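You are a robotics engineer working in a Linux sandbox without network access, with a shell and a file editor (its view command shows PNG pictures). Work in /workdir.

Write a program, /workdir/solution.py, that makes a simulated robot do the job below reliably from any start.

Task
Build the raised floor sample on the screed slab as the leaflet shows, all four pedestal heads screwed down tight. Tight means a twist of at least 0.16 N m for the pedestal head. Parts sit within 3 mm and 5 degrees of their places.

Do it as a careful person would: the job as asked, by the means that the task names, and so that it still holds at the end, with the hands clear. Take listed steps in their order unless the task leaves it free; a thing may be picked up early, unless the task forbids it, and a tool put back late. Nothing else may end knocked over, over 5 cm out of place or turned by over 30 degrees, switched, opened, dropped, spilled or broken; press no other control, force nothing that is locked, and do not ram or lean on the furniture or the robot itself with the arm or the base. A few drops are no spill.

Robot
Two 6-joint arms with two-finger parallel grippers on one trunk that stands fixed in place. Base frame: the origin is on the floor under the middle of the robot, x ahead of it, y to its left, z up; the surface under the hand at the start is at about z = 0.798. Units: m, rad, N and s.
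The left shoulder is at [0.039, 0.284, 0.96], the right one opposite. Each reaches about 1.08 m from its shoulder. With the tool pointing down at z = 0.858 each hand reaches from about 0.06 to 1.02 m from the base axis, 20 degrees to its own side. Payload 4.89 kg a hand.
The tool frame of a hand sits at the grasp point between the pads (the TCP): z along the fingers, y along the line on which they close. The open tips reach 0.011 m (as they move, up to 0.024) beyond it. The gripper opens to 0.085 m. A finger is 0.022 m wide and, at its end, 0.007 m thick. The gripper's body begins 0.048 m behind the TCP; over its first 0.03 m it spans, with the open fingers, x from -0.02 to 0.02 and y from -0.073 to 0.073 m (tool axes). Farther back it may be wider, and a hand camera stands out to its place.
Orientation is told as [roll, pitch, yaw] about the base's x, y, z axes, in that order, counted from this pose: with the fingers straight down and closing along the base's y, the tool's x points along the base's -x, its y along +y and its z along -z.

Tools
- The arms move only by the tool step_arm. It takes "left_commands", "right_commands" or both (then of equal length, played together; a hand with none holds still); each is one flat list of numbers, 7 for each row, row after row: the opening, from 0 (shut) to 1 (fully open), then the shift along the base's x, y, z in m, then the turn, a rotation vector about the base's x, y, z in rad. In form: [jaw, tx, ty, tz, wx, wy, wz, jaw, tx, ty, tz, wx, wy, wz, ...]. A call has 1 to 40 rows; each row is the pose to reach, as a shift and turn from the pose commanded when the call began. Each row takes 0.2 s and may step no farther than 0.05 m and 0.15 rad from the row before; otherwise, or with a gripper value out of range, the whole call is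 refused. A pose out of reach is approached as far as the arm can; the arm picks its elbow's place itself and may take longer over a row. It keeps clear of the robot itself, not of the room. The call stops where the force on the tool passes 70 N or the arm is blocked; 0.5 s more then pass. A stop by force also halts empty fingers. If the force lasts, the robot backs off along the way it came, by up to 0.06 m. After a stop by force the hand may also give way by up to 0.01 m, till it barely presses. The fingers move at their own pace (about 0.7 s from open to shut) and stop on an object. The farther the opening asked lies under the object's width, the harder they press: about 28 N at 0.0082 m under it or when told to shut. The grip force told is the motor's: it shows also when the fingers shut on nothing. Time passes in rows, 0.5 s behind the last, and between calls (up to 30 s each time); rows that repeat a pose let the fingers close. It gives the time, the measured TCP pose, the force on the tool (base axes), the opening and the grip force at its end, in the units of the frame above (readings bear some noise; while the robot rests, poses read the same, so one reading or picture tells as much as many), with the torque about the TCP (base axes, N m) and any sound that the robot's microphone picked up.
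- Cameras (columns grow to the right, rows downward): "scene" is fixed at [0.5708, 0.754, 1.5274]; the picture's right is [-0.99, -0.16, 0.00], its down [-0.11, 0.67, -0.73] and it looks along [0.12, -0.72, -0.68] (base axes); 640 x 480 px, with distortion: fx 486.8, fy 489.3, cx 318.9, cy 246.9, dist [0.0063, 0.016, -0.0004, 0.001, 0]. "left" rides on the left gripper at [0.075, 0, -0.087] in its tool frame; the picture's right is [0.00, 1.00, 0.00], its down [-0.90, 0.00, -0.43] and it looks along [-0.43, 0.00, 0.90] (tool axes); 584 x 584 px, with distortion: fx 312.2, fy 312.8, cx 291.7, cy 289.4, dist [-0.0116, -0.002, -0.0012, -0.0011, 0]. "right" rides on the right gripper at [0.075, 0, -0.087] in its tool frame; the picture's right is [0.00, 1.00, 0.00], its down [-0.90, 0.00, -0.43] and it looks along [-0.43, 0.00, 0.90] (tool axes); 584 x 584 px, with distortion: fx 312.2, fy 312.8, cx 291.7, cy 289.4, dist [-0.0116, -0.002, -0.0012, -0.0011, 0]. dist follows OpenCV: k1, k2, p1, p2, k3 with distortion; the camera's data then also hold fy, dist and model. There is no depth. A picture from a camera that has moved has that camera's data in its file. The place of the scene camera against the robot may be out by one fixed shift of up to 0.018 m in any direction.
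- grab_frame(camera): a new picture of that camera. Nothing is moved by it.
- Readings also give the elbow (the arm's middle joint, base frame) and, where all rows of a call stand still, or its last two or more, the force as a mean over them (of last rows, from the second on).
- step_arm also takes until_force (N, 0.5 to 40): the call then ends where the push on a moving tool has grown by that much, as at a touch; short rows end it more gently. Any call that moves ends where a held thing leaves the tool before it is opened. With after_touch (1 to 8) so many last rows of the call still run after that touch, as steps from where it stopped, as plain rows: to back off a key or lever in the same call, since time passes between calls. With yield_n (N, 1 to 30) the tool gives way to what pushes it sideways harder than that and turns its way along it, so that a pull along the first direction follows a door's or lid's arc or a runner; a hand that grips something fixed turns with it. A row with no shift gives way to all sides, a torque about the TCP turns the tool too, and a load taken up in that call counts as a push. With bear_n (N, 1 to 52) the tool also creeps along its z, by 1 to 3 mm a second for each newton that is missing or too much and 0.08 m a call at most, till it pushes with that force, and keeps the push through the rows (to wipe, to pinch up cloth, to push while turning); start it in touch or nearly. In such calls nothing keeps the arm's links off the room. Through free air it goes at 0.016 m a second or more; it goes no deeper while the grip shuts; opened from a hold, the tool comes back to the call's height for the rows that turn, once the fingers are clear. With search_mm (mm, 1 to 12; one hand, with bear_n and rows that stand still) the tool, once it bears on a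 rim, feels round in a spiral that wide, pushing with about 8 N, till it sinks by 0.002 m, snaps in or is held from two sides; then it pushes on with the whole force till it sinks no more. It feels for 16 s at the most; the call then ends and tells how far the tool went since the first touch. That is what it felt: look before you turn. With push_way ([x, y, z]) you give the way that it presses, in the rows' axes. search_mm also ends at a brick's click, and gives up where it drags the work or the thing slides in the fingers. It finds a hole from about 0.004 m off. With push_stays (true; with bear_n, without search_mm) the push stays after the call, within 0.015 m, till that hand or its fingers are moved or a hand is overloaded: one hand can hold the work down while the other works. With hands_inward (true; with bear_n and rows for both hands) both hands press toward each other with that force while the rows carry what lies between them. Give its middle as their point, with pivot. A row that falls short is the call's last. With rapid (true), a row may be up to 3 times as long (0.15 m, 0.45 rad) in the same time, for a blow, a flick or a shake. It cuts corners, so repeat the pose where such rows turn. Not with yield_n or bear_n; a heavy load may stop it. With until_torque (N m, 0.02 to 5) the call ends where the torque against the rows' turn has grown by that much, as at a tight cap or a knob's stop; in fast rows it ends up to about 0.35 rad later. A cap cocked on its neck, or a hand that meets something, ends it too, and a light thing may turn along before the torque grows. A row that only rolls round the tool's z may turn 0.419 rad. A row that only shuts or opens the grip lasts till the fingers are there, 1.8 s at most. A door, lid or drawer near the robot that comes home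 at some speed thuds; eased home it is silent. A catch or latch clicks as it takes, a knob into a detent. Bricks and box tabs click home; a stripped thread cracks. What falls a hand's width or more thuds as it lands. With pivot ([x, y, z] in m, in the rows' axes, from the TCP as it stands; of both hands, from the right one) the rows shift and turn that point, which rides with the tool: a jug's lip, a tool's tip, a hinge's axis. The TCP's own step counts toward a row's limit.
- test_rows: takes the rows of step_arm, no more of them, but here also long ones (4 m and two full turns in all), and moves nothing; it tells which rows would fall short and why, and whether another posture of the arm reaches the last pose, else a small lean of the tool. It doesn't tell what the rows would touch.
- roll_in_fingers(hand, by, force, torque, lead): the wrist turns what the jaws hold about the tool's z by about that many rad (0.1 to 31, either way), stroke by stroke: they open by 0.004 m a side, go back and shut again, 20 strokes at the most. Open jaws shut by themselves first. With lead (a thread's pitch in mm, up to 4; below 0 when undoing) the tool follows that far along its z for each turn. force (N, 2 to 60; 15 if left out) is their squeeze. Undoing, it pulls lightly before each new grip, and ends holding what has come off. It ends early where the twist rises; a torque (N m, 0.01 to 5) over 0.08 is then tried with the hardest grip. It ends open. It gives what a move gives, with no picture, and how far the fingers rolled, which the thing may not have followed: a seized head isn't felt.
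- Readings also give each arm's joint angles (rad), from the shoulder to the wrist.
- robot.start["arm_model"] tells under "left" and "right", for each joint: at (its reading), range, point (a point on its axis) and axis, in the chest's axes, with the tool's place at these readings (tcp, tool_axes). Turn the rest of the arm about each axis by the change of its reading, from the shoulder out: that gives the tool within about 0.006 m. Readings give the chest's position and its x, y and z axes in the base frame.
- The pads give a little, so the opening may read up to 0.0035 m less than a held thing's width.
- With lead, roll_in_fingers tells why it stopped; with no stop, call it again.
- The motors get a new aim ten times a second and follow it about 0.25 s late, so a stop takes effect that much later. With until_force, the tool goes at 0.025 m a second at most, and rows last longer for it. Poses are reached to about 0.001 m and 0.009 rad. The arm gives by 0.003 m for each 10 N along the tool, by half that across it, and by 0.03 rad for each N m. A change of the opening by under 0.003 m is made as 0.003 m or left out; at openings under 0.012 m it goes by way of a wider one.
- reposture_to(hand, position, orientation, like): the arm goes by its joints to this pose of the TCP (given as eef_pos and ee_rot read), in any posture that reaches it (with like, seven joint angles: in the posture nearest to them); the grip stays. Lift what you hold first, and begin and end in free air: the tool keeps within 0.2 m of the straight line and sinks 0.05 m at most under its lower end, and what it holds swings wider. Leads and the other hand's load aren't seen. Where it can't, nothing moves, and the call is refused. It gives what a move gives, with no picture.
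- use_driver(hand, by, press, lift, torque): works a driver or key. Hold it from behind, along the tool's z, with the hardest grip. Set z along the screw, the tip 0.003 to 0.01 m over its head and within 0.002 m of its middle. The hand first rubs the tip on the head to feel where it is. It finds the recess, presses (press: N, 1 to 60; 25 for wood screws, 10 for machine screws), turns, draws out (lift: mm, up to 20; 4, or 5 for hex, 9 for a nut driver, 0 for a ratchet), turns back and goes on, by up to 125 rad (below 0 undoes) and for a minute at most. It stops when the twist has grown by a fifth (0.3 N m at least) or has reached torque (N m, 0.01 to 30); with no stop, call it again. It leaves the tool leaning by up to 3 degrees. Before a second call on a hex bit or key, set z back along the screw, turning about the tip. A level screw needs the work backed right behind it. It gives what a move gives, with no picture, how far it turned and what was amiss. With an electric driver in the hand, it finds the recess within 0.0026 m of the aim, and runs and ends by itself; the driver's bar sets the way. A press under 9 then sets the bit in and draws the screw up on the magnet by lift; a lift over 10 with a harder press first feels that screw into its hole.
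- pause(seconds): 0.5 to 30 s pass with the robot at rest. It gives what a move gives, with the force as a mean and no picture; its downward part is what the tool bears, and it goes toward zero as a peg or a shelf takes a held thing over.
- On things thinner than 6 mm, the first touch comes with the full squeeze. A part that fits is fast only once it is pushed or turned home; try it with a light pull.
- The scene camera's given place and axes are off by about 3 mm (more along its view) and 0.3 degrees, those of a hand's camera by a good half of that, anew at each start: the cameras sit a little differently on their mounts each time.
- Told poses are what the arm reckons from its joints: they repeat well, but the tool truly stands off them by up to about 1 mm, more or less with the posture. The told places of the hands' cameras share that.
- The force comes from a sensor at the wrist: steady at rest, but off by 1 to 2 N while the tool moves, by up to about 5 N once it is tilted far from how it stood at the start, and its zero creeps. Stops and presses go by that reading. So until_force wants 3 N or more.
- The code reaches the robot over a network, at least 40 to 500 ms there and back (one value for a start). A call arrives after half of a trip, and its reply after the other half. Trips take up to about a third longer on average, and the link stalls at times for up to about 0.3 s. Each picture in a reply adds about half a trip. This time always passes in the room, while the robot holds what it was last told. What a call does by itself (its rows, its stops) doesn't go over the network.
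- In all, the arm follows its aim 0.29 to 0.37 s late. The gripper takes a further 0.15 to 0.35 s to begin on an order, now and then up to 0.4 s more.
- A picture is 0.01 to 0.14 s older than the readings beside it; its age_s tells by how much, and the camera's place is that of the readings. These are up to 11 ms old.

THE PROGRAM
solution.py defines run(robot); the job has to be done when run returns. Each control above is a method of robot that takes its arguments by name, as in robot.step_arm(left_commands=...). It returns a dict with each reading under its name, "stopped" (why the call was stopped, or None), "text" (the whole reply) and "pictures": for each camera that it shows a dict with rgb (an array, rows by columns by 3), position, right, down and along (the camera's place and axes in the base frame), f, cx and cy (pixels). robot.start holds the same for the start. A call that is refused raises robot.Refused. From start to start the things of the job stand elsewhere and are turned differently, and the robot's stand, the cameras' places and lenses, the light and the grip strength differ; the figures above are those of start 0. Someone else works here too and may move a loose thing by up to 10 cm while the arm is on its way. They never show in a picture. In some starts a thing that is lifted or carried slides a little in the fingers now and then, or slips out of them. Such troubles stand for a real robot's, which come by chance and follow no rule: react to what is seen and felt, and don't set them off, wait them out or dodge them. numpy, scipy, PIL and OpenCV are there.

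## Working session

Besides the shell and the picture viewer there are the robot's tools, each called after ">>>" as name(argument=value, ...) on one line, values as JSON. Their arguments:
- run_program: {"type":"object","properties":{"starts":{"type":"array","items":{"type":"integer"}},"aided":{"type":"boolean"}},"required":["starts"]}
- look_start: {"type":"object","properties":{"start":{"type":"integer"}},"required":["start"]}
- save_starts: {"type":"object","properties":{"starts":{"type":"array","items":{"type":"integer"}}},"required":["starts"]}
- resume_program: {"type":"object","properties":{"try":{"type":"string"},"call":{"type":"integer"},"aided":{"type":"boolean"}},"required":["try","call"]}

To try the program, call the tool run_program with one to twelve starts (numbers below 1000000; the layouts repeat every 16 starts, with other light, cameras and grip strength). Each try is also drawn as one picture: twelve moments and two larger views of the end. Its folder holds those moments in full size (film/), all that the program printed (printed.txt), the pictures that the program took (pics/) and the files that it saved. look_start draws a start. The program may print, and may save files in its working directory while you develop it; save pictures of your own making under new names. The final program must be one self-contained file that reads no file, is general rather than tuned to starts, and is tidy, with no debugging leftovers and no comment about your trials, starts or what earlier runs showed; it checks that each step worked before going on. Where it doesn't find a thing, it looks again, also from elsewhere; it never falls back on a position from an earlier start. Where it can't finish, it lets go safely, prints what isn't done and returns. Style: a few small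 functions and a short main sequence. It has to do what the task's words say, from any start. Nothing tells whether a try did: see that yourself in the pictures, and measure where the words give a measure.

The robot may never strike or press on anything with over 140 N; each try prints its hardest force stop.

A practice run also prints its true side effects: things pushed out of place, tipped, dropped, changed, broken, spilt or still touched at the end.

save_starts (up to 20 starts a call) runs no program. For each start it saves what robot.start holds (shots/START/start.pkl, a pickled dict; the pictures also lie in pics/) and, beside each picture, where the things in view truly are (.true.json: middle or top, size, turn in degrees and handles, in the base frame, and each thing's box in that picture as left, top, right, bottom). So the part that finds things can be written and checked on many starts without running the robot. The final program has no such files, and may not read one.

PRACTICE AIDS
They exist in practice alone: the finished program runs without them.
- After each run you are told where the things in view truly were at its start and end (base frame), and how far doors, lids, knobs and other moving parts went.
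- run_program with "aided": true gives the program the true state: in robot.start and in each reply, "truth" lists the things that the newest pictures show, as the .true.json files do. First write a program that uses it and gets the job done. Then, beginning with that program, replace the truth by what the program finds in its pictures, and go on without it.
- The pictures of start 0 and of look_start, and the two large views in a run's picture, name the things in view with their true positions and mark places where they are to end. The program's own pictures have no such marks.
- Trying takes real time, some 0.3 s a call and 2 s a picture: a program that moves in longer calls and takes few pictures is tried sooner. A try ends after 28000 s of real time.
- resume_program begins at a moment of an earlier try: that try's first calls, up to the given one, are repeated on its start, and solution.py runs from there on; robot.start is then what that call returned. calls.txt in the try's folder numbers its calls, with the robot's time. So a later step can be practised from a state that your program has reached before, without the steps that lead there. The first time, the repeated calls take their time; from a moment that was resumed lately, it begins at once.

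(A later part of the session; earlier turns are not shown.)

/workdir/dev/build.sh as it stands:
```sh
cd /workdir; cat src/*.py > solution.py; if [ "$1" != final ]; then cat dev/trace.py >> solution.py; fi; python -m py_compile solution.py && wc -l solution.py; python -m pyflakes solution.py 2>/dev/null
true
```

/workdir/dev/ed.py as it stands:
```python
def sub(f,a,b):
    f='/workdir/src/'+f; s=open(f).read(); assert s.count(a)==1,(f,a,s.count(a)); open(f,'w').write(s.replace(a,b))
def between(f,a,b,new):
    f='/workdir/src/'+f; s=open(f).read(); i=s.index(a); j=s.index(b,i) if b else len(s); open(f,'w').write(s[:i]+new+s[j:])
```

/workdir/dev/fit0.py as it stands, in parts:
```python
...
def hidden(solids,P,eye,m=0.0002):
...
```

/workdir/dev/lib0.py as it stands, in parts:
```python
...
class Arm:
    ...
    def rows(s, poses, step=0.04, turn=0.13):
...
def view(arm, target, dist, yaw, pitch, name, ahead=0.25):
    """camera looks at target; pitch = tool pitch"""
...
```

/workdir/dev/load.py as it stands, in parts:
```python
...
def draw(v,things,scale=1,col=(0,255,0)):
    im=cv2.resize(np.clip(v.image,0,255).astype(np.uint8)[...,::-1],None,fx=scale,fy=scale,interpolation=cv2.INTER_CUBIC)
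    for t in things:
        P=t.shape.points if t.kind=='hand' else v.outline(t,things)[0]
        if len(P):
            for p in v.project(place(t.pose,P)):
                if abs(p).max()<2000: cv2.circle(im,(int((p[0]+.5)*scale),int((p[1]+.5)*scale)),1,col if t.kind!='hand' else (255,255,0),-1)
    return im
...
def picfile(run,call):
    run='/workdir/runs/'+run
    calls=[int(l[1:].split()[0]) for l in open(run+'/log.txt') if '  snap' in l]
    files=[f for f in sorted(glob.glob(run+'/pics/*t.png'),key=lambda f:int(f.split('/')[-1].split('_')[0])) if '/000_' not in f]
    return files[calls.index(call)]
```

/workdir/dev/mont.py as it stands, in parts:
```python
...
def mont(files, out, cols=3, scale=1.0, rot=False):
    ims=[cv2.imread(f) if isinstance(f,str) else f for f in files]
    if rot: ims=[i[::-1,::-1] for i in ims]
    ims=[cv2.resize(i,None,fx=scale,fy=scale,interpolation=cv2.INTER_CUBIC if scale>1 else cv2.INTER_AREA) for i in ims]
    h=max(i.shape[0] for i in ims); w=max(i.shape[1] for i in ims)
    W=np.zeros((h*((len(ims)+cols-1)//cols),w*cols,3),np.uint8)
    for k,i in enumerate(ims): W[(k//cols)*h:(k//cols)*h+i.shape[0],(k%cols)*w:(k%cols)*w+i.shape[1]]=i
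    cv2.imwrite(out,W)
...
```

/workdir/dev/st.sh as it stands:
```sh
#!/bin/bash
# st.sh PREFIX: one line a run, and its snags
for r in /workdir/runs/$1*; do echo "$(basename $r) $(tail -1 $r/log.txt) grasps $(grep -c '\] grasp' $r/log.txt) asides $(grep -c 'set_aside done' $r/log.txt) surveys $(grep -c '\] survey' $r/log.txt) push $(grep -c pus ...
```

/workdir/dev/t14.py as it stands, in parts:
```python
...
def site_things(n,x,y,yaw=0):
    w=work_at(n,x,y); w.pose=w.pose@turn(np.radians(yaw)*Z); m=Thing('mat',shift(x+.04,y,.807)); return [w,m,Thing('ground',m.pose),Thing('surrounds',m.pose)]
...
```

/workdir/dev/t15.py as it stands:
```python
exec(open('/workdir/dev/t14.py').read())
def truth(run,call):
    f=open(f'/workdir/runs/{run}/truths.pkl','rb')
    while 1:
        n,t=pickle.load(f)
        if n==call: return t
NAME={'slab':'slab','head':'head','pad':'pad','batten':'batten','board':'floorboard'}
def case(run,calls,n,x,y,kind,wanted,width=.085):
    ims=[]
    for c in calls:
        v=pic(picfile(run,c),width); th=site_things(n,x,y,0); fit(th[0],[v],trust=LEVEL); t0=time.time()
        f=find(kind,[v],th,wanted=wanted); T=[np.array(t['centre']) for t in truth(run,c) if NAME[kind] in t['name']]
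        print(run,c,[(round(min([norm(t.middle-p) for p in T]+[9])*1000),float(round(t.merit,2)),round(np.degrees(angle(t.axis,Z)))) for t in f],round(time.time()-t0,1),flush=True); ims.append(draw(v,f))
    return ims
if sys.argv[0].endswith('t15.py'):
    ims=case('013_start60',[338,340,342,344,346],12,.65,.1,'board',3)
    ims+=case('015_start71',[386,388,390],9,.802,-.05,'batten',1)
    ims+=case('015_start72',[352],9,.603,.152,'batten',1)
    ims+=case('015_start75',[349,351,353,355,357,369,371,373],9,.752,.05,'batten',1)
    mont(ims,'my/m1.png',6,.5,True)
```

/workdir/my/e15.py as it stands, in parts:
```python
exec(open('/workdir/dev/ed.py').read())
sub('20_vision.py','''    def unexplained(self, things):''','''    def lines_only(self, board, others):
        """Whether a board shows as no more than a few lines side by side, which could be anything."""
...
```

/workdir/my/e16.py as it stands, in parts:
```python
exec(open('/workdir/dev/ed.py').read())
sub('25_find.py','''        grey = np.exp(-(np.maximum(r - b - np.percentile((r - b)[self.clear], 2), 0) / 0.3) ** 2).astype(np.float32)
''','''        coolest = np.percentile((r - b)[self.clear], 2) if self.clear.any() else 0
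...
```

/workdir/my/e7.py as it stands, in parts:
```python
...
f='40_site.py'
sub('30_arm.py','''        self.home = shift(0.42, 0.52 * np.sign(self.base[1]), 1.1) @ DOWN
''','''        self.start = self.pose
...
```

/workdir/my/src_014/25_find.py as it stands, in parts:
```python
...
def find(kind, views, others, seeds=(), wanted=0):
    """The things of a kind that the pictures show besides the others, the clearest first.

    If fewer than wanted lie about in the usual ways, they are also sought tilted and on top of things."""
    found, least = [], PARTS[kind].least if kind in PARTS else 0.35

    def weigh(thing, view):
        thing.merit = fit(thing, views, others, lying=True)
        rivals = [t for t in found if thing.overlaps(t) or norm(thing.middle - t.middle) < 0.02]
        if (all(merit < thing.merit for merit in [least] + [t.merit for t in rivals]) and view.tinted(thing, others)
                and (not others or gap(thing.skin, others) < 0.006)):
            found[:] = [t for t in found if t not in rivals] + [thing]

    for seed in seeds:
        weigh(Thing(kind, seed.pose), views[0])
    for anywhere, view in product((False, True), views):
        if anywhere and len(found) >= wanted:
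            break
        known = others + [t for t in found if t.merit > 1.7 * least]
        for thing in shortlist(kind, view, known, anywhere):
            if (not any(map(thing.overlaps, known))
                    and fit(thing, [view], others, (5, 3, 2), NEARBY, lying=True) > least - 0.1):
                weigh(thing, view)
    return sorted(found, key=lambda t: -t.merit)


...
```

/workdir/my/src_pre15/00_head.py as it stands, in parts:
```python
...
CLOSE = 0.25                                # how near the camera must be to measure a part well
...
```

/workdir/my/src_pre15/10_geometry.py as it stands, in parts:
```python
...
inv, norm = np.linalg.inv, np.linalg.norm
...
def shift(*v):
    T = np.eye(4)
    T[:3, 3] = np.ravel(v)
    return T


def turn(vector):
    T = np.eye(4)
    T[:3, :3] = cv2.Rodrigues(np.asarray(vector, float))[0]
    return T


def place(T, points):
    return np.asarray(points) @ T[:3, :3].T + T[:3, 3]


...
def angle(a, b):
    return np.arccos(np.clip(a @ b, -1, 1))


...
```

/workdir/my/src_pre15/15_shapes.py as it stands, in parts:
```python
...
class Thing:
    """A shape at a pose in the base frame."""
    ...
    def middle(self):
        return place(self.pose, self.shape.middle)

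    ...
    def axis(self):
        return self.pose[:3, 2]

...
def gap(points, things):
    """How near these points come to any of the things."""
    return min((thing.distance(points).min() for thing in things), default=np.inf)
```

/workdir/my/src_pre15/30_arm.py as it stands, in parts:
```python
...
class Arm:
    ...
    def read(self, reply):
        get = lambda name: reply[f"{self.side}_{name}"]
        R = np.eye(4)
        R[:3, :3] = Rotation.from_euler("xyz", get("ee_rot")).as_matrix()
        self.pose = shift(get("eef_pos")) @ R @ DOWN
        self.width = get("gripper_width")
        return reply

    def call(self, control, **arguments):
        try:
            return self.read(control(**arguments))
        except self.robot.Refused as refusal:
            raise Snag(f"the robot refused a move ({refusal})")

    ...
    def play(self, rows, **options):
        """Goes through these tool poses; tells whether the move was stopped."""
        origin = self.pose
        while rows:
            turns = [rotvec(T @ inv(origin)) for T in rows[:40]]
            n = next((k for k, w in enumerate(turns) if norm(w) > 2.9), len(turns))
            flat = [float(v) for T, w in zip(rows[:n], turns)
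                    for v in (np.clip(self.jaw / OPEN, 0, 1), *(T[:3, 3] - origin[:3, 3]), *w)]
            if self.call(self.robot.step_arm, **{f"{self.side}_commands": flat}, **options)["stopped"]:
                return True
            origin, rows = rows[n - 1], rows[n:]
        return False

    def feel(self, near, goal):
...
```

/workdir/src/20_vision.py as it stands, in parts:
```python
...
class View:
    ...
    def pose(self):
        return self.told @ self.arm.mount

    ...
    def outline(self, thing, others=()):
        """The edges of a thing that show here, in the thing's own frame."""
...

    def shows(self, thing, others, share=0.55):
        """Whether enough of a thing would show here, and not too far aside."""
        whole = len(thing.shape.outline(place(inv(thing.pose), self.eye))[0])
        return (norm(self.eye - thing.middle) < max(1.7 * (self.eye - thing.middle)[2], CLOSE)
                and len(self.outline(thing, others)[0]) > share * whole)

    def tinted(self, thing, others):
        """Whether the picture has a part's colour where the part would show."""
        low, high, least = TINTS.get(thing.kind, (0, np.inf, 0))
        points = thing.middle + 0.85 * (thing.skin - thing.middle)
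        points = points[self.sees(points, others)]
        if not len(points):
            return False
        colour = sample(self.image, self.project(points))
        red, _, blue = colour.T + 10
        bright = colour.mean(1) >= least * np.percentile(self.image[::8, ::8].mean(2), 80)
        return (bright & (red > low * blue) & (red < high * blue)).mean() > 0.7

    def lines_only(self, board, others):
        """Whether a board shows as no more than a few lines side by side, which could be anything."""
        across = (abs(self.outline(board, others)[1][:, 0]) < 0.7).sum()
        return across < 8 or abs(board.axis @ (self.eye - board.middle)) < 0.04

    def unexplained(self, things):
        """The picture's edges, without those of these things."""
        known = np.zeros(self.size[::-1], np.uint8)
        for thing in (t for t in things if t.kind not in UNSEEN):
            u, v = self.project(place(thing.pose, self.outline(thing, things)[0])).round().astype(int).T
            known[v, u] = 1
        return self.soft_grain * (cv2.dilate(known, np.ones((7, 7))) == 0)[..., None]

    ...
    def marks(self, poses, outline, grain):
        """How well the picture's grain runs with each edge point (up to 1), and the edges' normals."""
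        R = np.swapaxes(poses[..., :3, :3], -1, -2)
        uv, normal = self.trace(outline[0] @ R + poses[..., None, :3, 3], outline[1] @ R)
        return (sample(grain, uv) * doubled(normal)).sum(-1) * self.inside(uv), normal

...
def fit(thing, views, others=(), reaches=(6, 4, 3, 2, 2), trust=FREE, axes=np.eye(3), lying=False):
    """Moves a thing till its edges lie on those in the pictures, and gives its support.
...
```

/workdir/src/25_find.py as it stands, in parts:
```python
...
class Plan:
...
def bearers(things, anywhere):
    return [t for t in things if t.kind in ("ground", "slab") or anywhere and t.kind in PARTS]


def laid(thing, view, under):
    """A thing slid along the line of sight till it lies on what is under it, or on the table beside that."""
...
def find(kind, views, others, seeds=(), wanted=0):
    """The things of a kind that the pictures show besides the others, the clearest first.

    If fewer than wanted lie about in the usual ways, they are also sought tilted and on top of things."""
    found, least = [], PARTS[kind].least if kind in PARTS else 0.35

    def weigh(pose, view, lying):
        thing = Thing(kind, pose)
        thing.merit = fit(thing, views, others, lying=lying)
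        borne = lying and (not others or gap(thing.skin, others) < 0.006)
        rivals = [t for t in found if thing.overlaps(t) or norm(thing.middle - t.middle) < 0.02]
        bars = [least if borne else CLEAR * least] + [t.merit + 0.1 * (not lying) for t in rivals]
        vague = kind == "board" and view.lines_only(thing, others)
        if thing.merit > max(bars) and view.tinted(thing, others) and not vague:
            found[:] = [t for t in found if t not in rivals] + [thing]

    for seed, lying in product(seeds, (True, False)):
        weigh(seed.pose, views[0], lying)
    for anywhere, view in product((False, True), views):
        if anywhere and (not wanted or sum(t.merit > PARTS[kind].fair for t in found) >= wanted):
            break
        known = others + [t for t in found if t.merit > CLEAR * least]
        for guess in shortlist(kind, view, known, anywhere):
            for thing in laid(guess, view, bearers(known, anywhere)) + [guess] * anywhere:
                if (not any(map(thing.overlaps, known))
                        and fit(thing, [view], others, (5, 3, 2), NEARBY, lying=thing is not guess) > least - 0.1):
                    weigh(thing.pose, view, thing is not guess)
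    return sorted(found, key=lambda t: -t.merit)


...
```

View /workdir/my/m1.png

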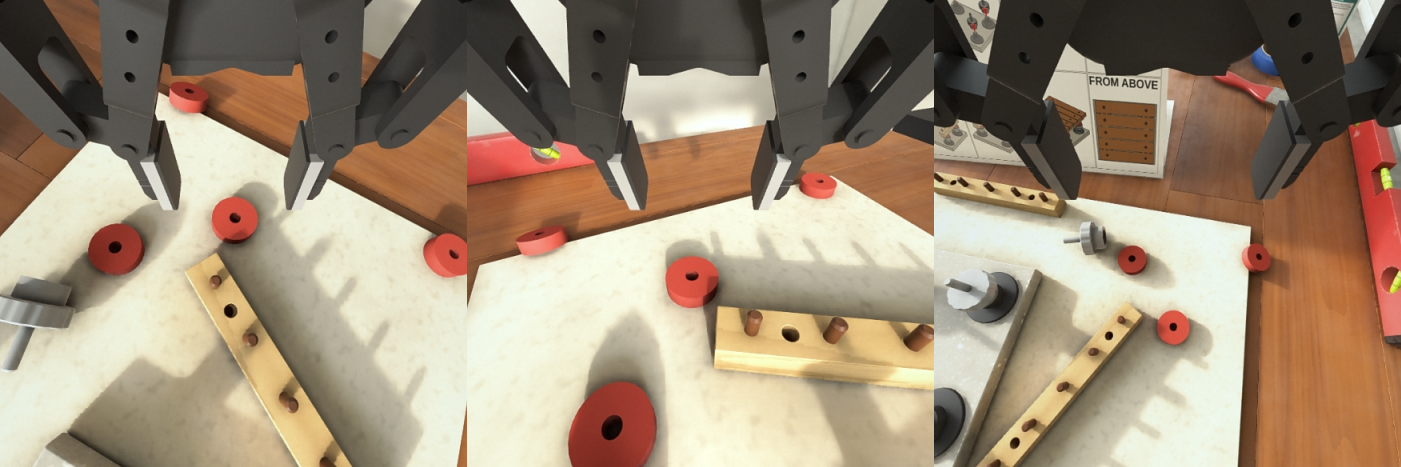

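```bash
cd /workdir; grep -E "look|survey|choose" runs/018_start90/log.txt | awk -F'[][ ]' '$2<125' | cut -c1-170 | tail -12; cat > my/q4.py <<'E'
exec(open('/workdir/dev/t16.py').read())
ims=[]
for c in (122,124):
    v=pic(picfile('018_start90',c),.06 if c==122 else .054); th=site_things(2,.702,0,0)
    b=Thing('batten',shift(.695,-.193,.807)@turn(np.radians(-119+90)*Z))
    for yaw in (-119,-29):
        b=Thing('batten',shift(.695,-.193,.807)@turn(np.radians(yaw)*Z)); m=fit(b,[v],th,lying=True); print('batten',yaw,round(m,2),b.middle.round(3))
    fb=find('batten',[v],th,wanted=1); print([(t.middle.round(3),round(t.merit,2)) for t in fb])
    for others in (th,th+fb):
        f=find('pad',[v],others,wanted=4); print(c,[(t.middle.round(3).tolist(),round(t.merit,2),round(np.degrees(angle(t.axis,Z)))) for t in f])
    ims.append(draw(v,f+fb,1))
mont(ims,'my/m1.png',2,1,True)
E
python my/q4.py
```

```text
[80 t258] choose head right cost 5.5 at [911.3, -273.5, 827.7] tilt 89 lean 33 slant -0.26 open 0.060 hold [10.5, 0.0, 25.5]  (0.6s)
[91 t285] choose head left cost 0.9 at [441.3, 159.3, 824.8] tilt 0 lean 0 slant 0.00 open 0.060 hold [0.0, 0.0, 31.6]  (1.7s)
[94 t296] look {'head': 3, 'pad': 4, 'batten': 2, 'board': 5} lost 0 sharp ['head 0.58'] (0.7s)
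[94 t296] choose head left cost 0.0 at [440.1, 159.6, 823.9] tilt 0 lean 0 slant 0.01 open 0.060 hold [0.0, 0.0, 31.6]  (0.9s)
[115 t407] choose head left cost 5.8 at [860.0, -157.6, 827.9] tilt 90 lean 37 slant 0.00 open 0.060 hold [9.6, 0.0, 26.9]  (1.2s)
[117 t412] look {'head': 1, 'pad': 4, 'batten': 2, 'board': 5} lost 1 sharp ['pad 0.72'] (0.9s)
[119 t415] look {'head': 2, 'pad': 4, 'batten': 2, 'board': 5} lost 1 sharp [] (3.4s)
[119 t415] choose pad right cost 5.3 at [774.9, -273.8, 833.3] tilt 9 lean 9 slant -0.11 open 0.054 hold [0.0, 0.0, 24.4]  (0.8s)
[122 t429] look {'head': 2, 'pad': 4, 'batten': 2, 'board': 5} lost 0 sharp ['head 0.63', 'pad 0.86', 'pad 0.77'] (3.5s)
[122 t429] choose pad right cost 4.6 at [776.7, -286.1, 830.0] tilt 23 lean 23 slant -0.00 open 0.054 hold [0.0, 0.0, 24.4]  (0.6s)
[124 t436] look {'head': 2, 'pad': 4, 'batten': 2, 'board': 5} lost 0 sharp ['pad 0.90', 'pad 0.66'] (1.8s)
[124 t436] choose pad right cost 4.8 at [783.1, -282.0, 828.3] tilt 31 lean 31 slant -0.13 open 0.054 hold [0.0, 0.0, 24.4]  (0.7s)
batten -119 -0.07 [ 0.696 -0.194  0.826]
batten -29 0.62 [ 0.695 -0.193  0.826]
[(array([ 0.808, -0.354,  0.864]), np.float64(0.71))]
122 [([0.78, -0.29, 0.813], np.float64(0.89), 0), ([0.846, -0.224, 0.813], np.float64(0.85), 0), ([0.598, -0.359, 0.813], np.float64(0.76), 0)]
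122 [([0.78, -0.29, 0.813], np.float64(0.89), 0), ([0.846, -0.224, 0.813], np.float64(0.85), 0), ([0.598, -0.359, 0.813], np.float64(0.76), 0)]
batten -119 -0.02 [ 0.697 -0.195  0.826]
batten -29 0.6 [ 0.695 -0.194  0.826]
[]
124 [([0.846, -0.224, 0.813], np.float64(0.89), 0), ([0.78, -0.291, 0.813], np.float64(0.85), 0)]
124 [([0.846, -0.224, 0.813], np.float64(0.89), 0), ([0.78, -0.291, 0.813], np.float64(0.85), 0)]
```

View /workdir/my/m1.png

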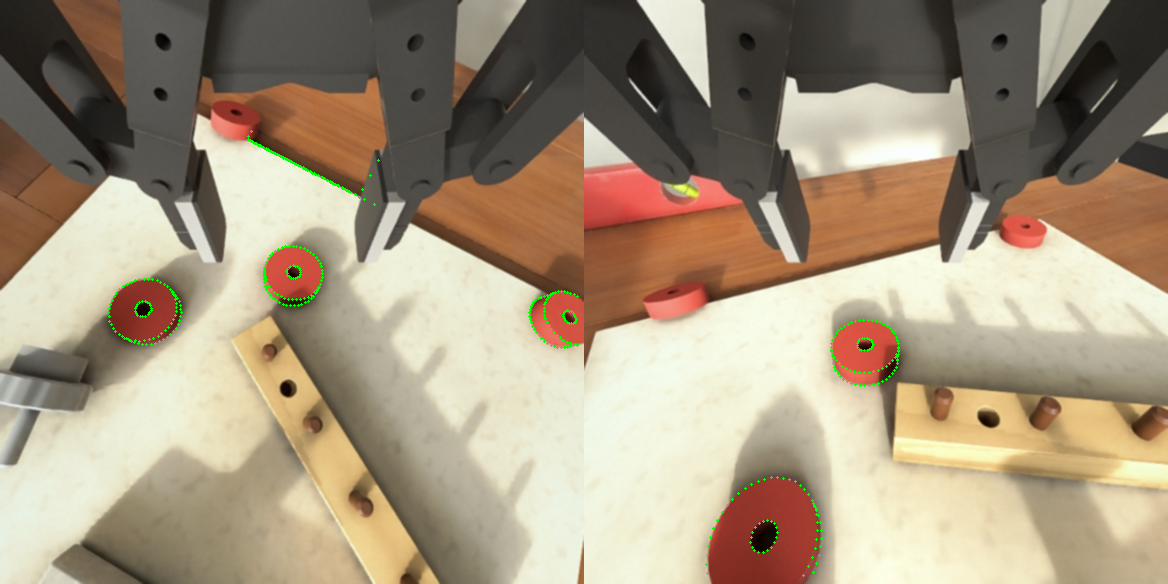

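```bash
cd /workdir; cp -r src my/src_018; cat > my/e17.py <<'E'
exec(open('/workdir/dev/ed.py').read())
between('20_vision.py','    def shows(self','    def tinted(','''    def share(self, thing, others=()):
        """How much of a thing's outline is in the picture and not hidden."""
        return len(self.outline(thing, others)[0]) / (1 + len(thing.shape.outline(place(inv(thing.pose), self.eye))[0]))

    def shows(self, thing, others, share=0.55):
        """Whether enough of a thing would show here, and not too far aside."""
        sight = self.eye - thing.middle
        return norm(sight) < max(1.7 * sight[2], CLOSE) and self.share(thing, others) > share

    def vague(self, thing, others):
        """Whether too little of a thing shows to tell it by; a few lines side by side could be anything."""
        across = (abs(self.outline(thing, others)[1][:, 0]) < 0.7).sum()
        edge_on = thing.kind == "board" and abs(thing.axis @ (self.eye - thing.middle)) < 0.04
        return across < 8 or edge_on or self.share(thing) < 0.3

''')
between('20_vision.py','    def lines_only(','    def unexplained(','')
sub('25_find.py','''        vague = kind == "board" and view.lines_only(thing, others)
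        if thing.merit > max(bars) and view.tinted(thing, others) and not vague:
''','''        if thing.merit > max(bars) and view.tinted(thing, others) and not view.vague(thing, others):
''')
sub('25_find.py','''    for seed, lying in product(seeds, (True, False)):
        weigh(seed.pose, views[0], lying)
''','''    for seed in seeds:
        for thing in [seed] + laid(seed, views[0], bearers(others, False)):
            weigh(thing.pose, views[0], True)
        weigh(seed.pose, views[0], False)
''')
sub('30_arm.py','''            if self.call(self.robot.step_arm, **{f"{self.side}_commands": flat}, **options)["stopped"]:
                return True
''','''            stop = self.call(self.robot.step_arm, **{f"{self.side}_commands": flat}, **options)["stopped"]
            if stop:
                if "left the tool" in stop:
                    self.call(self.robot.pause, seconds=1)      # till the fingers have shut
                return
''')
sub('30_arm.py','''            origin, rows = rows[n - 1], rows[n:]
        return False
''','''            origin, rows = rows[n - 1], rows[n:]
''')
sub('30_arm.py','"""Goes through these tool poses; tells whether the move was stopped."""','"""Goes through these tool poses, unless the move is stopped."""')
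E
python my/e17.py; grep -n "\.play(" src/*.py | cut -c1-140; bash dev/build.sh; cat > my/q5.py <<'E'
exec(open('/workdir/dev/t16.py').read())
for c,m,tl in ((122,(.7749,-.2738,.8333),9),(124,(.7767,-.2861,.830),23)):
    v=pic(picfile('018_start90',c),.06 if c==122 else .054); th=site_things(2,.702,0,0)
    b=Thing('batten',shift(.695,-.193,.807)@turn(np.radians(-29)*Z))
    print([(t.middle.round(3),round(t.merit,2)) for t in find('batten',[v],th,wanted=1)])
    for w in range(4):
        seed=Thing('pad',shift(m)@turn(w*np.pi/2*Z)@turn(np.radians(tl)*X)@shift(0,0,-.006))
        f=find('pad',[v],th+[b],[seed],wanted=2); print(c,[(t.middle.round(3).tolist(),float(round(t.merit,2)),round(np.degrees(angle(t.axis,Z)))) for t in f if norm(t.middle-m)<.05])
E
python my/q5.py
```

```text
src/30_arm.py:121:        self.play(self.arc(self.pose, near, 0.4) + [near] + self.line(near, goal, 0.003) + [goal], until_force=5)
src/30_arm.py:124:        self.play([self.pose] * 6, bear_n=force, push_way=[0, 0, -1], **options)
src/30_arm.py:128:        self.play([self.pose] * 2)
src/30_arm.py:147:        self.play([T for a, b in zip(stops, stops[1:]) if apart(a, b) > 0.0005 for T in self.arc(a, b, pace) + [b]])
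src/40_site.py:46:        self.arm.play(self.arm.arc(self.arm.pose, self.arm.hover(self.arm.pose), 0.5))
src/40_site.py:264:                        arm.play(arm.line(arm.pose, shift(length * way) @ arm.pose, 0.005), until_force=10)
1583 solution.py
[(array([ 0.808, -0.354,  0.864]), np.float64(0.71))]
122 [([0.78, -0.29, 0.813], 0.87, 0)]
122 [([0.78, -0.29, 0.813], 0.87, 0)]
122 [([0.78, -0.29, 0.813], 0.87, 0)]
122 [([0.78, -0.29, 0.813], 0.87, 0)]
[]
124 [([0.78, -0.291, 0.813], 0.84, 0)]
124 [([0.78, -0.291, 0.813], 0.84, 0)]
124 [([0.78, -0.291, 0.813], 0.84, 0)]
124 [([0.78, -0.291, 0.813], 0.84, 0)]
```

```bash
cd /workdir; cat > my/q6.py <<'E'
exec(open('/workdir/dev/t16.py').read())
v=pic(picfile('018_start90',122),.06); th=site_things(2,.702,0,0)
for t in find('batten',[v],th,wanted=1):
    o=v.outline(t,th); m,nm=v.marks(t.pose,o,v.grain)
    print(t.middle.round(3),t.axis.round(2),t.pose[:3,0].round(2),len(o[0]),(abs(o[1][:,0])<.7).sum(),v.share(t),gap(t.skin,th), m[abs(o[1][:,0])<.7].mean())
    mont([draw(v,[t],1)],'my/m1.png',1,1,True)
E
python my/q6.py
```

```text
[ 0.808 -0.354  0.864] [-0.   -0.76  0.65] [ 0.53 -0.55 -0.64] 95 19 0.4490566037735849 -0.01743584772909236 0.792040376201677
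```

View /workdir/my/m1.png

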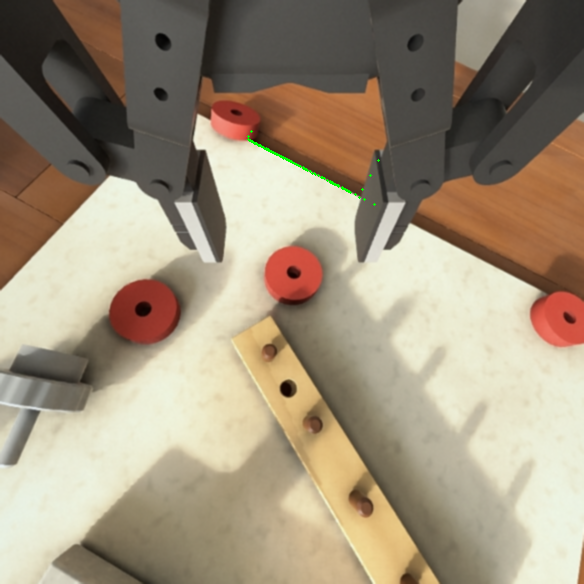

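```bash
cd /workdir; cat > my/e18.py <<'E'
exec(open('/workdir/dev/ed.py').read())
sub('25_find.py','''        if thing.merit > max(bars) and view.tinted(thing, others) and not view.vague(thing, others):
''','''        if (thing.merit > max(bars) and view.tinted(thing, others) and not view.vague(thing, others)
                and gap(thing.skin, bearers(others, False)) > -0.008):
''')
E
python my/e18.py; bash dev/build.sh; python my/q6.py; python dev/t15.py 2>&1 | tail -17;  bash dev/r5.sh 2>&1 | grep -vE "^  " ; grep -E "MISS|FALSE" my/o | head; for k in batten board pad head; do grep -cE "$k.*ok" my/o; done
```

```text
1584 solution.py
[ 0.799 -0.337  0.885] [-0.01 -0.76  0.65] [ 0.51 -0.56 -0.65] 56 13 0.3128491620111732 -0.00019692150542560682 0.28138035830821395
013_start60 338 [] 3.7
013_start60 340 [(3, 0.77, 0)] 2.7
013_start60 342 [(2, 0.86, 0)] 3.3
013_start60 344 [] 3.6
013_start60 346 [(3, 0.77, 1)] 3.7
015_start71 386 [(3, 0.6, 90)] 7.0
015_start71 388 [(2, 0.64, 89)] 7.0
015_start71 390 [(4, 0.58, 91)] 6.2
015_start72 352 [(3, 0.64, 90)] 5.1
015_start75 349 [(3, 0.68, 16)] 5.6
015_start75 351 [(3, 0.7, 16)] 3.1
015_start75 353 [(3, 0.71, 16)] 5.7
015_start75 355 [(3, 0.7, 15)] 5.3
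015_start75 357 [(3, 0.75, 16)] 3.7
015_start75 369 [] 5.1
015_start75 371 [] 3.9
015_start75 373 [] 3.9
== batten
worst
7s 7s 5s 6s 7s 6s 7s 6s 6s 6s 6s 9s 7s 7s 5s 6s 
== board
worst
3s 3s 3s 3s 3s 3s 3s 2s 2s 2s 3s 3s 3s 3s 3s 2s 
== pad
worst
1s 1s 1s 1s 1s 1s 1s 1s 1s 1s 1s 1s 1s 1s 2s 1s 
== head
worst
18s 18s 17s 16s 15s 13s 16s 16s 16s 16s 16s 17s 17s 18s 18s 15s 
32
80
64
64
```

>>> run_program(starts=[95,96,97,98,99,100])

```text
start 95: the program ran to its end; ended at 1052 s after 366 calls; force stops 0; side effects: none; picture: runs/019_start95/film.png
truly, at the start (base frame, m): rubber pad middle [0.801, -0.288, 0.813], turned -11.0 degrees; rubber pad middle [0.871, -0.269, 0.813], turned -119.0 degrees; rubber pad middle [0.738, -0.318, 0.813], turned -121.0 degrees; rubber pad middle [0.879, -0.06, 0.813], turned 76.0 degrees; pegged batten middle [0.652, -0.105, 0.826], turned 94.0 degrees; pegged batten middle [0.702, -0.162, 0.826], turned -90.0 degrees; drilled floorboard middle [0.587, 0.302, 0.814], turned -90.0 degrees; drilled floorboard middle [0.656, 0.302, 0.814], turned -90.0 degrees; drilled floorboard middle [0.725, 0.302, 0.814], turned -90.0 degrees; drilled floorboard middle [0.794, 0.302, 0.814], turned -90.0 degrees; drilled floorboard middle [0.863, 0.302, 0.814], turned -91.0 degrees; pedestal head middle [0.881, -0.366, 0.815], turned -93.0 degrees; pedestal head middle [0.677, -0.226, 0.834], turned -90.0 degrees; pedestal head middle [0.752, -0.226, 0.834], turned -90.0 degrees; pedestal head middle [0.863, -0.152, 0.829], turned -142.0 degrees; screed slab middle [0.702, 0.05, 0.832], turned -90.0 degrees
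truly, at the end (base frame, m): rubber pad middle [0.765, 0.124, 0.877], turned -14.0 degrees; rubber pad middle [0.639, -0.025, 0.877], turned -116.0 degrees; rubber pad middle [0.64, 0.124, 0.877], turned 75.0 degrees; pegged batten middle [0.702, -0.025, 0.903], turned 90.0 degrees; pegged batten middle [0.703, 0.125, 0.903], turned -90.0 degrees; drilled floorboard middle [0.745, 0.051, 0.915], turned -90.0 degrees; drilled floorboard middle [0.619, 0.05, 0.914], turned -90.0 degrees; drilled floorboard middle [0.703, 0.051, 0.915], turned -90.0 degrees; drilled floorboard middle [0.661, 0.05, 0.915], turned -90.0 degrees; drilled floorboard middle [0.787, 0.05, 0.915], turned -90.0 degrees; pedestal head middle [0.639, -0.025, 0.872], turned 75.0 degrees; pedestal head middle [0.765, 0.125, 0.872], turned -87.0 degrees; pedestal head middle [0.639, 0.125, 0.872], turned 80.0 degrees; screed slab middle [0.702, 0.05, 0.832], turned -90.0 degrees; cream work board middle [0.742, 0.05, 0.802], turned -90.0 degrees
The floor sample is built.

start 96: the program ran to its end; ended at 1288 s after 382 calls; force stops 0; side effects: none; picture: runs/019_start96/film.png
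truly, at the start (base frame, m): rubber pad middle [0.812, -0.313, 0.813], turned 10.0 degrees; rubber pad middle [0.741, -0.29, 0.813], turned -57.0 degrees; rubber pad middle [0.966, -0.219, 0.813], turned -73.0 degrees; rubber pad middle [0.924, -0.118, 0.813], turned 140.0 degrees; pegged batten middle [0.698, -0.109, 0.826], turned 86.0 degrees; pegged batten middle [0.752, -0.162, 0.826], turned -90.0 degrees; drilled floorboard middle [0.588, 0.306, 0.812], turned 102.0 degrees; drilled floorboard middle [0.749, 0.296, 0.814], turned -109.0 degrees; drilled floorboard middle [0.931, 0.069, 0.814], turned -85.0 degrees; drilled floorboard middle [0.844, 0.302, 0.814], turned -90.0 degrees; drilled floorboard middle [0.913, 0.302, 0.814], turned -91.0 degrees; pedestal head middle [0.618, -0.259, 0.829], turned 41.0 degrees; pedestal head middle [0.752, -0.222, 0.829], turned 168.0 degrees; pedestal head middle [0.824, -0.235, 0.829], turned 28.0 degrees; pedestal head middle [0.901, -0.307, 0.829], turned -20.0 degrees; screed slab middle [0.752, 0.05, 0.832], turned -90.0 degrees
truly, at the end (base frame, m): rubber pad middle [0.689, -0.025, 0.877], turned 17.0 degrees; rubber pad middle [0.815, -0.025, 0.877], turned -82.0 degrees; pegged batten middle [0.752, -0.025, 0.903], turned 90.0 degrees; pegged batten middle [0.753, 0.125, 0.903], turned -90.0 degrees; drilled floorboard middle [0.711, 0.05, 0.915], turned 90.0 degrees; drilled floorboard middle [0.837, 0.051, 0.915], turned -90.0 degrees; drilled floorboard middle [0.669, 0.05, 0.915], turned 90.0 degrees; drilled floorboard middle [0.795, 0.05, 0.915], turned -90.0 degrees; drilled floorboard middle [0.753, 0.05, 0.915], turned -90.0 degrees; pedestal head middle [0.689, -0.025, 0.872], turned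 51.0 degrees; pedestal head middle [0.689, 0.125, 0.872], turned -150.0 degrees; pedestal head middle [0.815, -0.025, 0.872], turned 100.0 degrees; screed slab middle [0.752, 0.05, 0.832], turned -90.0 degrees
The floor sample is built.

start 97: the program ran to its end; ended at 2814 s after 1150 calls; force stops 0; side effects: none; picture: runs/019_start97/film.png
truly, at the start (base frame, m): rubber pad middle [0.59, -0.258, 0.809], turned 111.0 degrees; rubber pad middle [0.765, -0.337, 0.811], turned 147.0 degrees; rubber pad middle [0.591, -0.163, 0.81], turned 32.0 degrees; rubber pad middle [0.843, -0.285, 0.813], turned -45.0 degrees; pegged batten middle [0.752, -0.106, 0.826], turned -90.0 degrees; pegged batten middle [0.752, -0.162, 0.826], turned -90.0 degrees; drilled floorboard middle [0.637, 0.302, 0.814], turned -90.0 degrees; drilled floorboard middle [0.706, 0.302, 0.814], turned -90.0 degrees; drilled floorboard middle [0.775, 0.302, 0.814], turned -90.0 degrees; drilled floorboard middle [0.844, 0.302, 0.814], turned -90.0 degrees; drilled floorboard middle [0.936, 0.369, 0.814], turned 101.0 degrees; pedestal head middle [0.704, -0.235, 0.829], turned 25.0 degrees; pedestal head middle [0.94, -0.194, 0.829], turned 129.0 degrees; pedestal head middle [0.962, -0.269, 0.829], turned -40.0 degrees; pedestal head middle [0.958, 0.051, 0.829], turned -102.0 degrees; screed slab middle [0.752, 0.05, 0.832], turned -90.0 degrees
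truly, at the end (base frame, m): rubber pad middle [0.813, 0.126, 0.877], turned 123.0 degrees; rubber pad middle [0.689, -0.024, 0.877], turned 162.0 degrees; rubber pad middle [0.815, -0.024, 0.877], turned 46.0 degrees; rubber pad middle [0.688, 0.124, 0.877], turned -45.0 degrees; pegged batten middle [0.75, 0.125, 0.903], turned -89.0 degrees; pegged batten middle [0.753, -0.024, 0.903], turned -89.0 degrees; drilled floorboard middle [0.751, 0.05, 0.915], turned -89.0 degrees; drilled floorboard middle [0.71, 0.05, 0.915], turned -89.0 degrees; drilled floorboard middle [0.836, 0.052, 0.915], turned -89.0 degrees; drilled floorboard middle [0.794, 0.052, 0.915], turned -89.0 degrees; drilled floorboard middle [0.9, 0.356, 0.826], turned 100.0 degrees; pedestal head middle [0.689, -0.025, 0.872], turned -72.0 degrees; pedestal head middle [0.815, -0.024, 0.872], turned 107.0 degrees; pedestal head middle [0.814, 0.126, 0.872], turned -8.0 degrees; pedestal head middle [0.688, 0.125, 0.872], turned -159.0 degrees; screed slab middle [0.751, 0.05, 0.832], turned -90.0 degrees
Snag: the board has slipped out
Snag: no board can be seen well enough to grip it
Snag: no board can be seen well enough to grip it
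Snag: no board can be seen well enough to grip it
Snag: no board can be seen well enough to grip it
Stopped: no board can be found that the fingers can get at. Not fitted: {'board': 1}

start 98: the program ran to its end; ended at 1165 s after 382 calls; force stops 0; side effects: none; picture: runs/019_start98/film.png
truly, at the start (base frame, m): rubber pad middle [0.633, -0.433, 0.812], turned -46.0 degrees; rubber pad middle [0.708, -0.415, 0.813], turned -73.0 degrees; rubber pad middle [0.942, -0.443, 0.809], turned -128.0 degrees; rubber pad middle [0.917, -0.199, 0.813], turned -94.0 degrees; pegged batten middle [0.752, -0.206, 0.826], turned -90.0 degrees; pegged batten middle [0.68, -0.257, 0.826], turned -94.0 degrees; drilled floorboard middle [0.623, 0.216, 0.814], turned 89.0 degrees; drilled floorboard middle [0.706, 0.202, 0.814], turned -90.0 degrees; drilled floorboard middle [0.775, 0.202, 0.814], turned -90.0 degrees; drilled floorboard middle [0.844, 0.202, 0.814], turned -90.0 degrees; drilled floorboard middle [0.913, 0.202, 0.814], turned -91.0 degrees; pedestal head middle [0.777, -0.401, 0.829], turned 93.0 degrees; pedestal head middle [0.619, -0.317, 0.829], turned -62.0 degrees; pedestal head middle [0.946, -0.367, 0.829], turned -53.0 degrees; pedestal head middle [0.863, -0.357, 0.829], turned -97.0 degrees; screed slab middle [0.752, -0.05, 0.832], turned -90.0 degrees
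truly, at the end (base frame, m): rubber pad middle [0.689, 0.025, 0.877], turned -32.0 degrees; rubber pad middle [0.816, -0.125, 0.877], turned -77.0 degrees; rubber pad middle [0.689, -0.126, 0.877], turned -113.0 degrees; pegged batten middle [0.752, 0.025, 0.903], turned -90.0 degrees; pegged batten middle [0.752, -0.125, 0.903], turned -90.0 degrees; drilled floorboard middle [0.836, -0.05, 0.915], turned 90.0 degrees; drilled floorboard middle [0.795, -0.05, 0.915], turned -90.0 degrees; drilled floorboard middle [0.711, -0.05, 0.915], turned -90.0 degrees; drilled floorboard middle [0.752, -0.049, 0.915], turned -90.0 degrees; drilled floorboard middle [0.669, -0.049, 0.915], turned -90.0 degrees; pedestal head middle [0.689, -0.125, 0.872], turned -72.0 degrees; pedestal head middle [0.815, -0.125, 0.872], turned -57.0 degrees; pedestal head middle [0.689, 0.025, 0.872], turned -140.0 degrees; screed slab middle [0.752, -0.05, 0.832], turned -90.0 degrees; cream work board middle [0.792, -0.05, 0.802], turned -90.0 degrees
The floor sample is built.

start 99: the program ran to its end; ended at 1071 s after 369 calls; force stops 0; side effects: none; picture: runs/019_start99/film.png
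truly, at the start (base frame, m): rubber pad middle [0.495, -0.045, 0.811], turned -41.0 degrees; rubber pad middle [0.576, -0.209, 0.813], turned -63.0 degrees; rubber pad middle [0.64, -0.12, 0.813], turned -176.0 degrees; rubber pad middle [0.841, 0.081, 0.813], turned 70.0 degrees; pegged batten middle [0.652, -0.006, 0.826], turned -90.0 degrees; pegged batten middle [0.652, -0.062, 0.826], turned -90.0 degrees; drilled floorboard middle [0.537, 0.402, 0.814], turned -90.0 degrees; drilled floorboard middle [0.606, 0.402, 0.814], turned -90.0 degrees; drilled floorboard middle [0.675, 0.402, 0.814], turned -90.0 degrees; drilled floorboard middle [0.744, 0.402, 0.814], turned -90.0 degrees; drilled floorboard middle [0.813, 0.402, 0.814], turned -91.0 degrees; pedestal head middle [0.858, -0.18, 0.829], turned 150.0 degrees; pedestal head middle [0.42, -0.192, 0.82], turned -164.0 degrees; pedestal head middle [0.702, -0.126, 0.834], turned -90.0 degrees; pedestal head middle [0.841, -0.091, 0.829], turned 173.0 degrees; screed slab middle [0.652, 0.15, 0.832], turned -90.0 degrees
truly, at the end (base frame, m): rubber pad middle [0.588, 0.075, 0.877], turned -43.0 degrees; rubber pad middle [0.588, 0.225, 0.877], turned 180.0 degrees; pegged batten middle [0.652, 0.225, 0.903], turned -90.0 degrees; pegged batten middle [0.652, 0.075, 0.903], turned -90.0 degrees; drilled floorboard middle [0.736, 0.15, 0.915], turned -90.0 degrees; drilled floorboard middle [0.694, 0.15, 0.915], turned -90.0 degrees; drilled floorboard middle [0.652, 0.15, 0.915], turned -90.0 degrees; drilled floorboard middle [0.611, 0.151, 0.915], turned -90.0 degrees; drilled floorboard middle [0.569, 0.151, 0.915], turned -90.0 degrees; pedestal head middle [0.589, 0.225, 0.872], turned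 164.0 degrees; pedestal head middle [0.588, 0.075, 0.872], turned 153.0 degrees; screed slab middle [0.652, 0.15, 0.832], turned -90.0 degrees; cream work board middle [0.692, 0.15, 0.802], turned -90.0 degrees
The floor sample is built.

start 100: the program ran to its end; ended at 1049 s after 346 calls; force stops 0; side effects: none; picture: runs/019_start100/film.png
truly, at the start (base frame, m): rubber pad middle [0.744, -0.351, 0.804], turned -86.0 degrees; rubber pad middle [0.848, -0.298, 0.813], turned 36.0 degrees; rubber pad middle [0.535, -0.348, 0.809], turned -25.0 degrees; rubber pad middle [0.78, -0.274, 0.813], turned -8.0 degrees; pegged batten middle [0.841, 0.021, 0.826], turned 171.0 degrees; pegged batten middle [0.652, -0.162, 0.826], turned -90.0 degrees; drilled floorboard middle [0.488, 0.0, 0.812], turned -77.0 degrees; drilled floorboard middle [0.606, 0.302, 0.814], turned -90.0 degrees; drilled floorboard middle [0.675, 0.302, 0.814], turned -90.0 degrees; drilled floorboard middle [0.744, 0.302, 0.814], turned -90.0 degrees; drilled floorboard middle [0.853, 0.391, 0.814], turned -123.0 degrees; pedestal head middle [0.501, -0.196, 0.829], turned 3.0 degrees; pedestal head middle [0.807, -0.184, 0.829], turned -58.0 degrees; pedestal head middle [0.702, -0.226, 0.834], turned -90.0 degrees; pedestal head middle [0.643, -0.317, 0.829], turned 140.0 degrees; screed slab middle [0.652, 0.05, 0.832], turned -90.0 degrees
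truly, at the end (base frame, m): rubber pad middle [0.589, -0.026, 0.877], turned -76.0 degrees; rubber pad middle [0.714, -0.026, 0.877], turned -10.0 degrees; pegged batten middle [0.652, -0.025, 0.903], turned 90.0 degrees; pegged batten middle [0.652, 0.124, 0.903], turned -90.0 degrees; drilled floorboard middle [0.568, 0.049, 0.915], turned -90.0 degrees; drilled floorboard middle [0.652, 0.05, 0.915], turned -90.0 degrees; drilled floorboard middle [0.694, 0.049, 0.915], turned -90.0 degrees; drilled floorboard middle [0.61, 0.049, 0.915], turned -90.0 degrees; drilled floorboard middle [0.736, 0.05, 0.915], turned -90.0 degrees; pedestal head middle [0.588, -0.026, 0.872], turned -115.0 degrees; pedestal head middle [0.714, -0.026, 0.872], turned -126.0 degrees; screed slab middle [0.652, 0.049, 0.832], turned -90.0 degrees; cream work board middle [0.692, 0.05, 0.802], turned -90.0 degrees; spirit level middle [0.98, -0.515, 0.824], turned 0.0 degrees
The floor sample is built.
```

```bash
cd /workdir; bash dev/st.sh 019
```

```text
019_start100 [346 t1049] END cpu 83 grasps 22 asides 3 surveys 1 push 0 pin 0 notheld 3 
019_start95 [366 t1052] END cpu 103 grasps 23 asides 4 surveys 1 push 0 pin 0 notheld 4 
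019_start96 [382 t1288] END cpu 110 grasps 23 asides 4 surveys 1 push 0 pin 1 notheld 4 
019_start97 [1150 t2814] END cpu 482 grasps 23 asides 4 surveys 19 push 0 pin 0 notheld 4  1 heard: thud 
     [300 t983] SNAG in go the board has slipped out
019_start98 [382 t1165] END cpu 95 grasps 23 asides 4 surveys 1 push 0 pin 0 notheld 4 
019_start99 [369 t1071] END cpu 83 grasps 23 asides 4 surveys 1 push 0 pin 0 notheld 4 
```

```bash
cd /workdir; grep -E "look|survey|choose|SNAG|left the|install" runs/019_start97/log.txt | awk -F'[][ ]' '$2>295 && $2<480' | cut -c1-160 | tr -d "'" | head -40; grep "  snap" runs/019_start97/log.txt | awk -F'[][ ]' '$2>295 && $2<420' | tr -s ' ' | cut -c1-60 | paste - - - | head -20
```

```text
[298 t980]    step_arm left {} [933.2, 348.1, 971.1] F [0.6, -0.3, -0.3] w 0.0 stopped in row 5 (left hand): the held thing left the tool; the commanded pose is
[300 t983] SNAG in go the board has slipped out
[307 t994] look {board: 4} lost 0 sharp [] (1.6s)
[309 t999] look {board: 5} lost 0 sharp [] (1.6s)
[309 t999] choose board left cost 0.8 at [775.7, 301.9, 814.2] tilt 0 lean 0 slant 0.00 open 0.055 hold [0.0, 0.0, 24.3]  (0.4s)
[311 t1003] look {board: 5} lost 0 sharp [board 0.90] (0.3s)
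[311 t1003] choose board left cost 0.1 at [775.9, 302.1, 814.3] tilt 0 lean 0 slant -0.00 open 0.055 hold [0.0, 0.0, 24.3]  (0.3s)
[323 t1024] install ======== board {head: 0, pad: 0, batten: 0, board: 4} empty next seat board -0.02 (7.4s)
[323 t1024] choose board left cost 1.1 at [844.6, 301.8, 814.3] tilt 0 lean 0 slant 0.00 open 0.055 hold [0.0, 0.0, 30.3]  (0.5s)
[325 t1027] look {board: 4} lost 0 sharp [board 0.91] (0.2s)
[325 t1027] choose board left cost 0.5 at [844.9, 302.3, 814.3] tilt 0 lean 0 slant -0.00 open 0.055 hold [0.0, 0.0, 30.3]  (0.2s)
[338 t1050] install ======== board {head: 0, pad: 0, batten: 0, board: 3} empty next seat board 0.06 (1.6s)
[338 t1050] choose board left cost 1.1 at [637.5, 302.0, 814.2] tilt 0 lean 0 slant 0.00 open 0.055 hold [0.0, 0.0, 30.3]  (0.3s)
[340 t1053] look {board: 3} lost 0 sharp [board 0.93] (0.2s)
[340 t1053] choose board left cost 0.5 at [638.2, 302.6, 814.3] tilt 0 lean 0 slant -0.00 open 0.055 hold [0.0, 0.0, 30.3]  (0.2s)
[353 t1076] install ======== board {head: 0, pad: 0, batten: 0, board: 2} empty next seat board 0.04 (1.5s)
[353 t1076] choose board left cost 1.1 at [706.5, 301.9, 814.2] tilt 0 lean 0 slant 0.01 open 0.055 hold [0.0, 0.0, 30.3]  (0.3s)
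[355 t1080] look {board: 2} lost 0 sharp [board 0.92] (0.2s)
[355 t1080] choose board left cost 0.5 at [706.8, 302.4, 814.3] tilt 0 lean 0 slant -0.00 open 0.055 hold [0.0, 0.0, 30.3]  (0.1s)
[368 t1103] install ======== board {head: 0, pad: 0, batten: 0, board: 1} empty next seat board -0.04 (1.4s)
[368 t1103] choose board left cost 15.8 at [773.7, 432.3, 830.0] tilt 80 lean 12 slant 0.18 open 0.061 hold [-21.0, -33.0, 7.5]  (0.2s)
[370 t1107] look {} lost 1 sharp [] (1.5s)
[372 t1110] look {board: 1} lost 0 sharp [] (1.4s)
[372 t1110] choose board left cost 15.7 at [900.7, 355.3, 826.3] tilt 90 lean 0 slant 0.00 open 0.061 hold [21.0, 33.0, 7.5]  (0.2s)
[374 t1115] look {} lost 1 sharp [] (1.2s)
[376 t1120] look {} lost 0 sharp [] (1.2s)
[378 t1124] look {} lost 0 sharp [] (1.4s)
[380 t1131] look {} lost 0 sharp [] (1.6s)
[405 t1170] survey slab [752.2, 50.8, 807.0] {board: 1} (9.0s)
[405 t1170] choose board left cost 16.0 at [900.8, 355.7, 826.2] tilt 90 lean 0 slant 0.00 open 0.061 hold [21.0, 33.0, 7.5]  (0.2s)
[408 t1186] look {} lost 1 sharp [] (1.2s)
[410 t1191] look {} lost 0 sharp [] (1.2s)
[412 t1196] look {} lost 0 sharp [] (1.4s)
[414 t1203] look {} lost 0 sharp [] (1.5s)
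[439 t1241] survey slab [752.3, 50.9, 807.1] {board: 1} (8.5s)
[439 t1241] choose board left cost 16.0 at [900.8, 355.5, 826.2] tilt 90 lean 0 slant 0.00 open 0.061 hold [21.0, 33.0, 7.5]  (0.2s)
[442 t1257] look {} lost 1 sharp [] (1.5s)
[444 t1261] look {} lost 0 sharp [] (1.2s)
[446 t1266] look {} lost 0 sharp [] (1.4s)
[448 t1272] look {} lost 0 sharp [] (1.5s)
[297 t978] snap left [921.2, 440.9, 977.6]	[301 t983] snap left [897.4, 420.1, 1117.5]	[303 t986] snap left [718.2, 109.5, 1085.5]
[305 t990] snap left [804.3, 31.9, 1124.6]	[307 t994] snap left [847.8, 356.1, 1089.1]	[309 t999] snap left [915.5, 307.8, 1097.0]
[311 t1003] snap left [776.2, 227.0, 977.4]	[316 t1012] snap left [774.3, 227.6, 977.7]	[318 t1017] snap left [835.6, -22.5, 1040.7]
[320 t1020] snap left [836.5, -22.1, 1017.3]	[323 t1024] snap left [835.4, -22.8, 1078.3]	[325 t1027] snap left [846.1, 227.4, 982.4]
[330 t1037] snap left [845.2, 227.7, 983.5]	[332 t1041] snap left [794.1, -23.7, 1047.4]	[335 t1046] snap left [794.2, -23.2, 1030.5]
[338 t1050] snap left [794.1, -23.5, 1087.1]	[340 t1053] snap left [638.4, 227.9, 984.6]	[345 t1063] snap left [638.9, 228.5, 984.2]
[347 t1068] snap left [753.1, -23.3, 1048.2]	[350 t1073] snap left [753.4, -24.7, 1030.7]	[353 t1076] snap left [753.0, -24.5, 1087.3]
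[355 t1080] snap left [708.2, 227.2, 983.7]	[360 t1089] snap left [707.2, 227.2, 983.2]	[362 t1094] snap left [711.8, -23.3, 1048.2]
[365 t1099] snap left [709.1, -23.5, 1031.1]	[368 t1103] snap left [708.4, -23.4, 1088.1]	[370 t1107] snap left [691.8, 397.3, 1017.8]
[372 t1110] snap left [731.4, 432.9, 1129.2]	[374 t1115] snap left [890.8, 407.9, 1005.9]	[376 t1120] snap left [829.6, 361.7, 1119.4]
[378 t1124] snap left [899.1, 312.4, 1126.1]	[380 t1131] snap left [847.8, 409.9, 1202.2]	[382 t1137] snap left [392.4, 17.8, 1147.7]
[384 t1140] snap left [391.9, 298.7, 1147.2]	[386 t1142] snap left [593.0, 299.1, 1147.2]	[388 t1144] snap left [792.9, 298.6, 1148.1]
[390 t1147] snap left [776.0, 26.4, 1146.9]	[392 t1150] snap left [592.8, 18.9, 1146.9]	[395 t1158] snap right [393.3, -81.9, 1147.1]
[397 t1160] snap right [393.6, -360.6, 1147.5]	[399 t1163] snap right [593.1, -361.0, 1148.4]	[401 t1165] snap right [793.2, -361.1, 1147.3]
[403 t1168] snap right [762.4, -95.9, 1141.5]	[405 t1170] snap right [592.8, -81.1, 1148.2]	[408 t1186] snap left [891.4, 408.6, 1005.4]
[410 t1191] snap left [829.7, 361.7, 1120.4]	[412 t1196] snap left [899.2, 313.2, 1125.3]	[414 t1203] snap left [847.3, 409.6, 1202.1]
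[416 t1210] snap left [372.6, 92.7, 1148.1]	[418 t1212] snap left [387.7, 370.7, 1147.5]	
```

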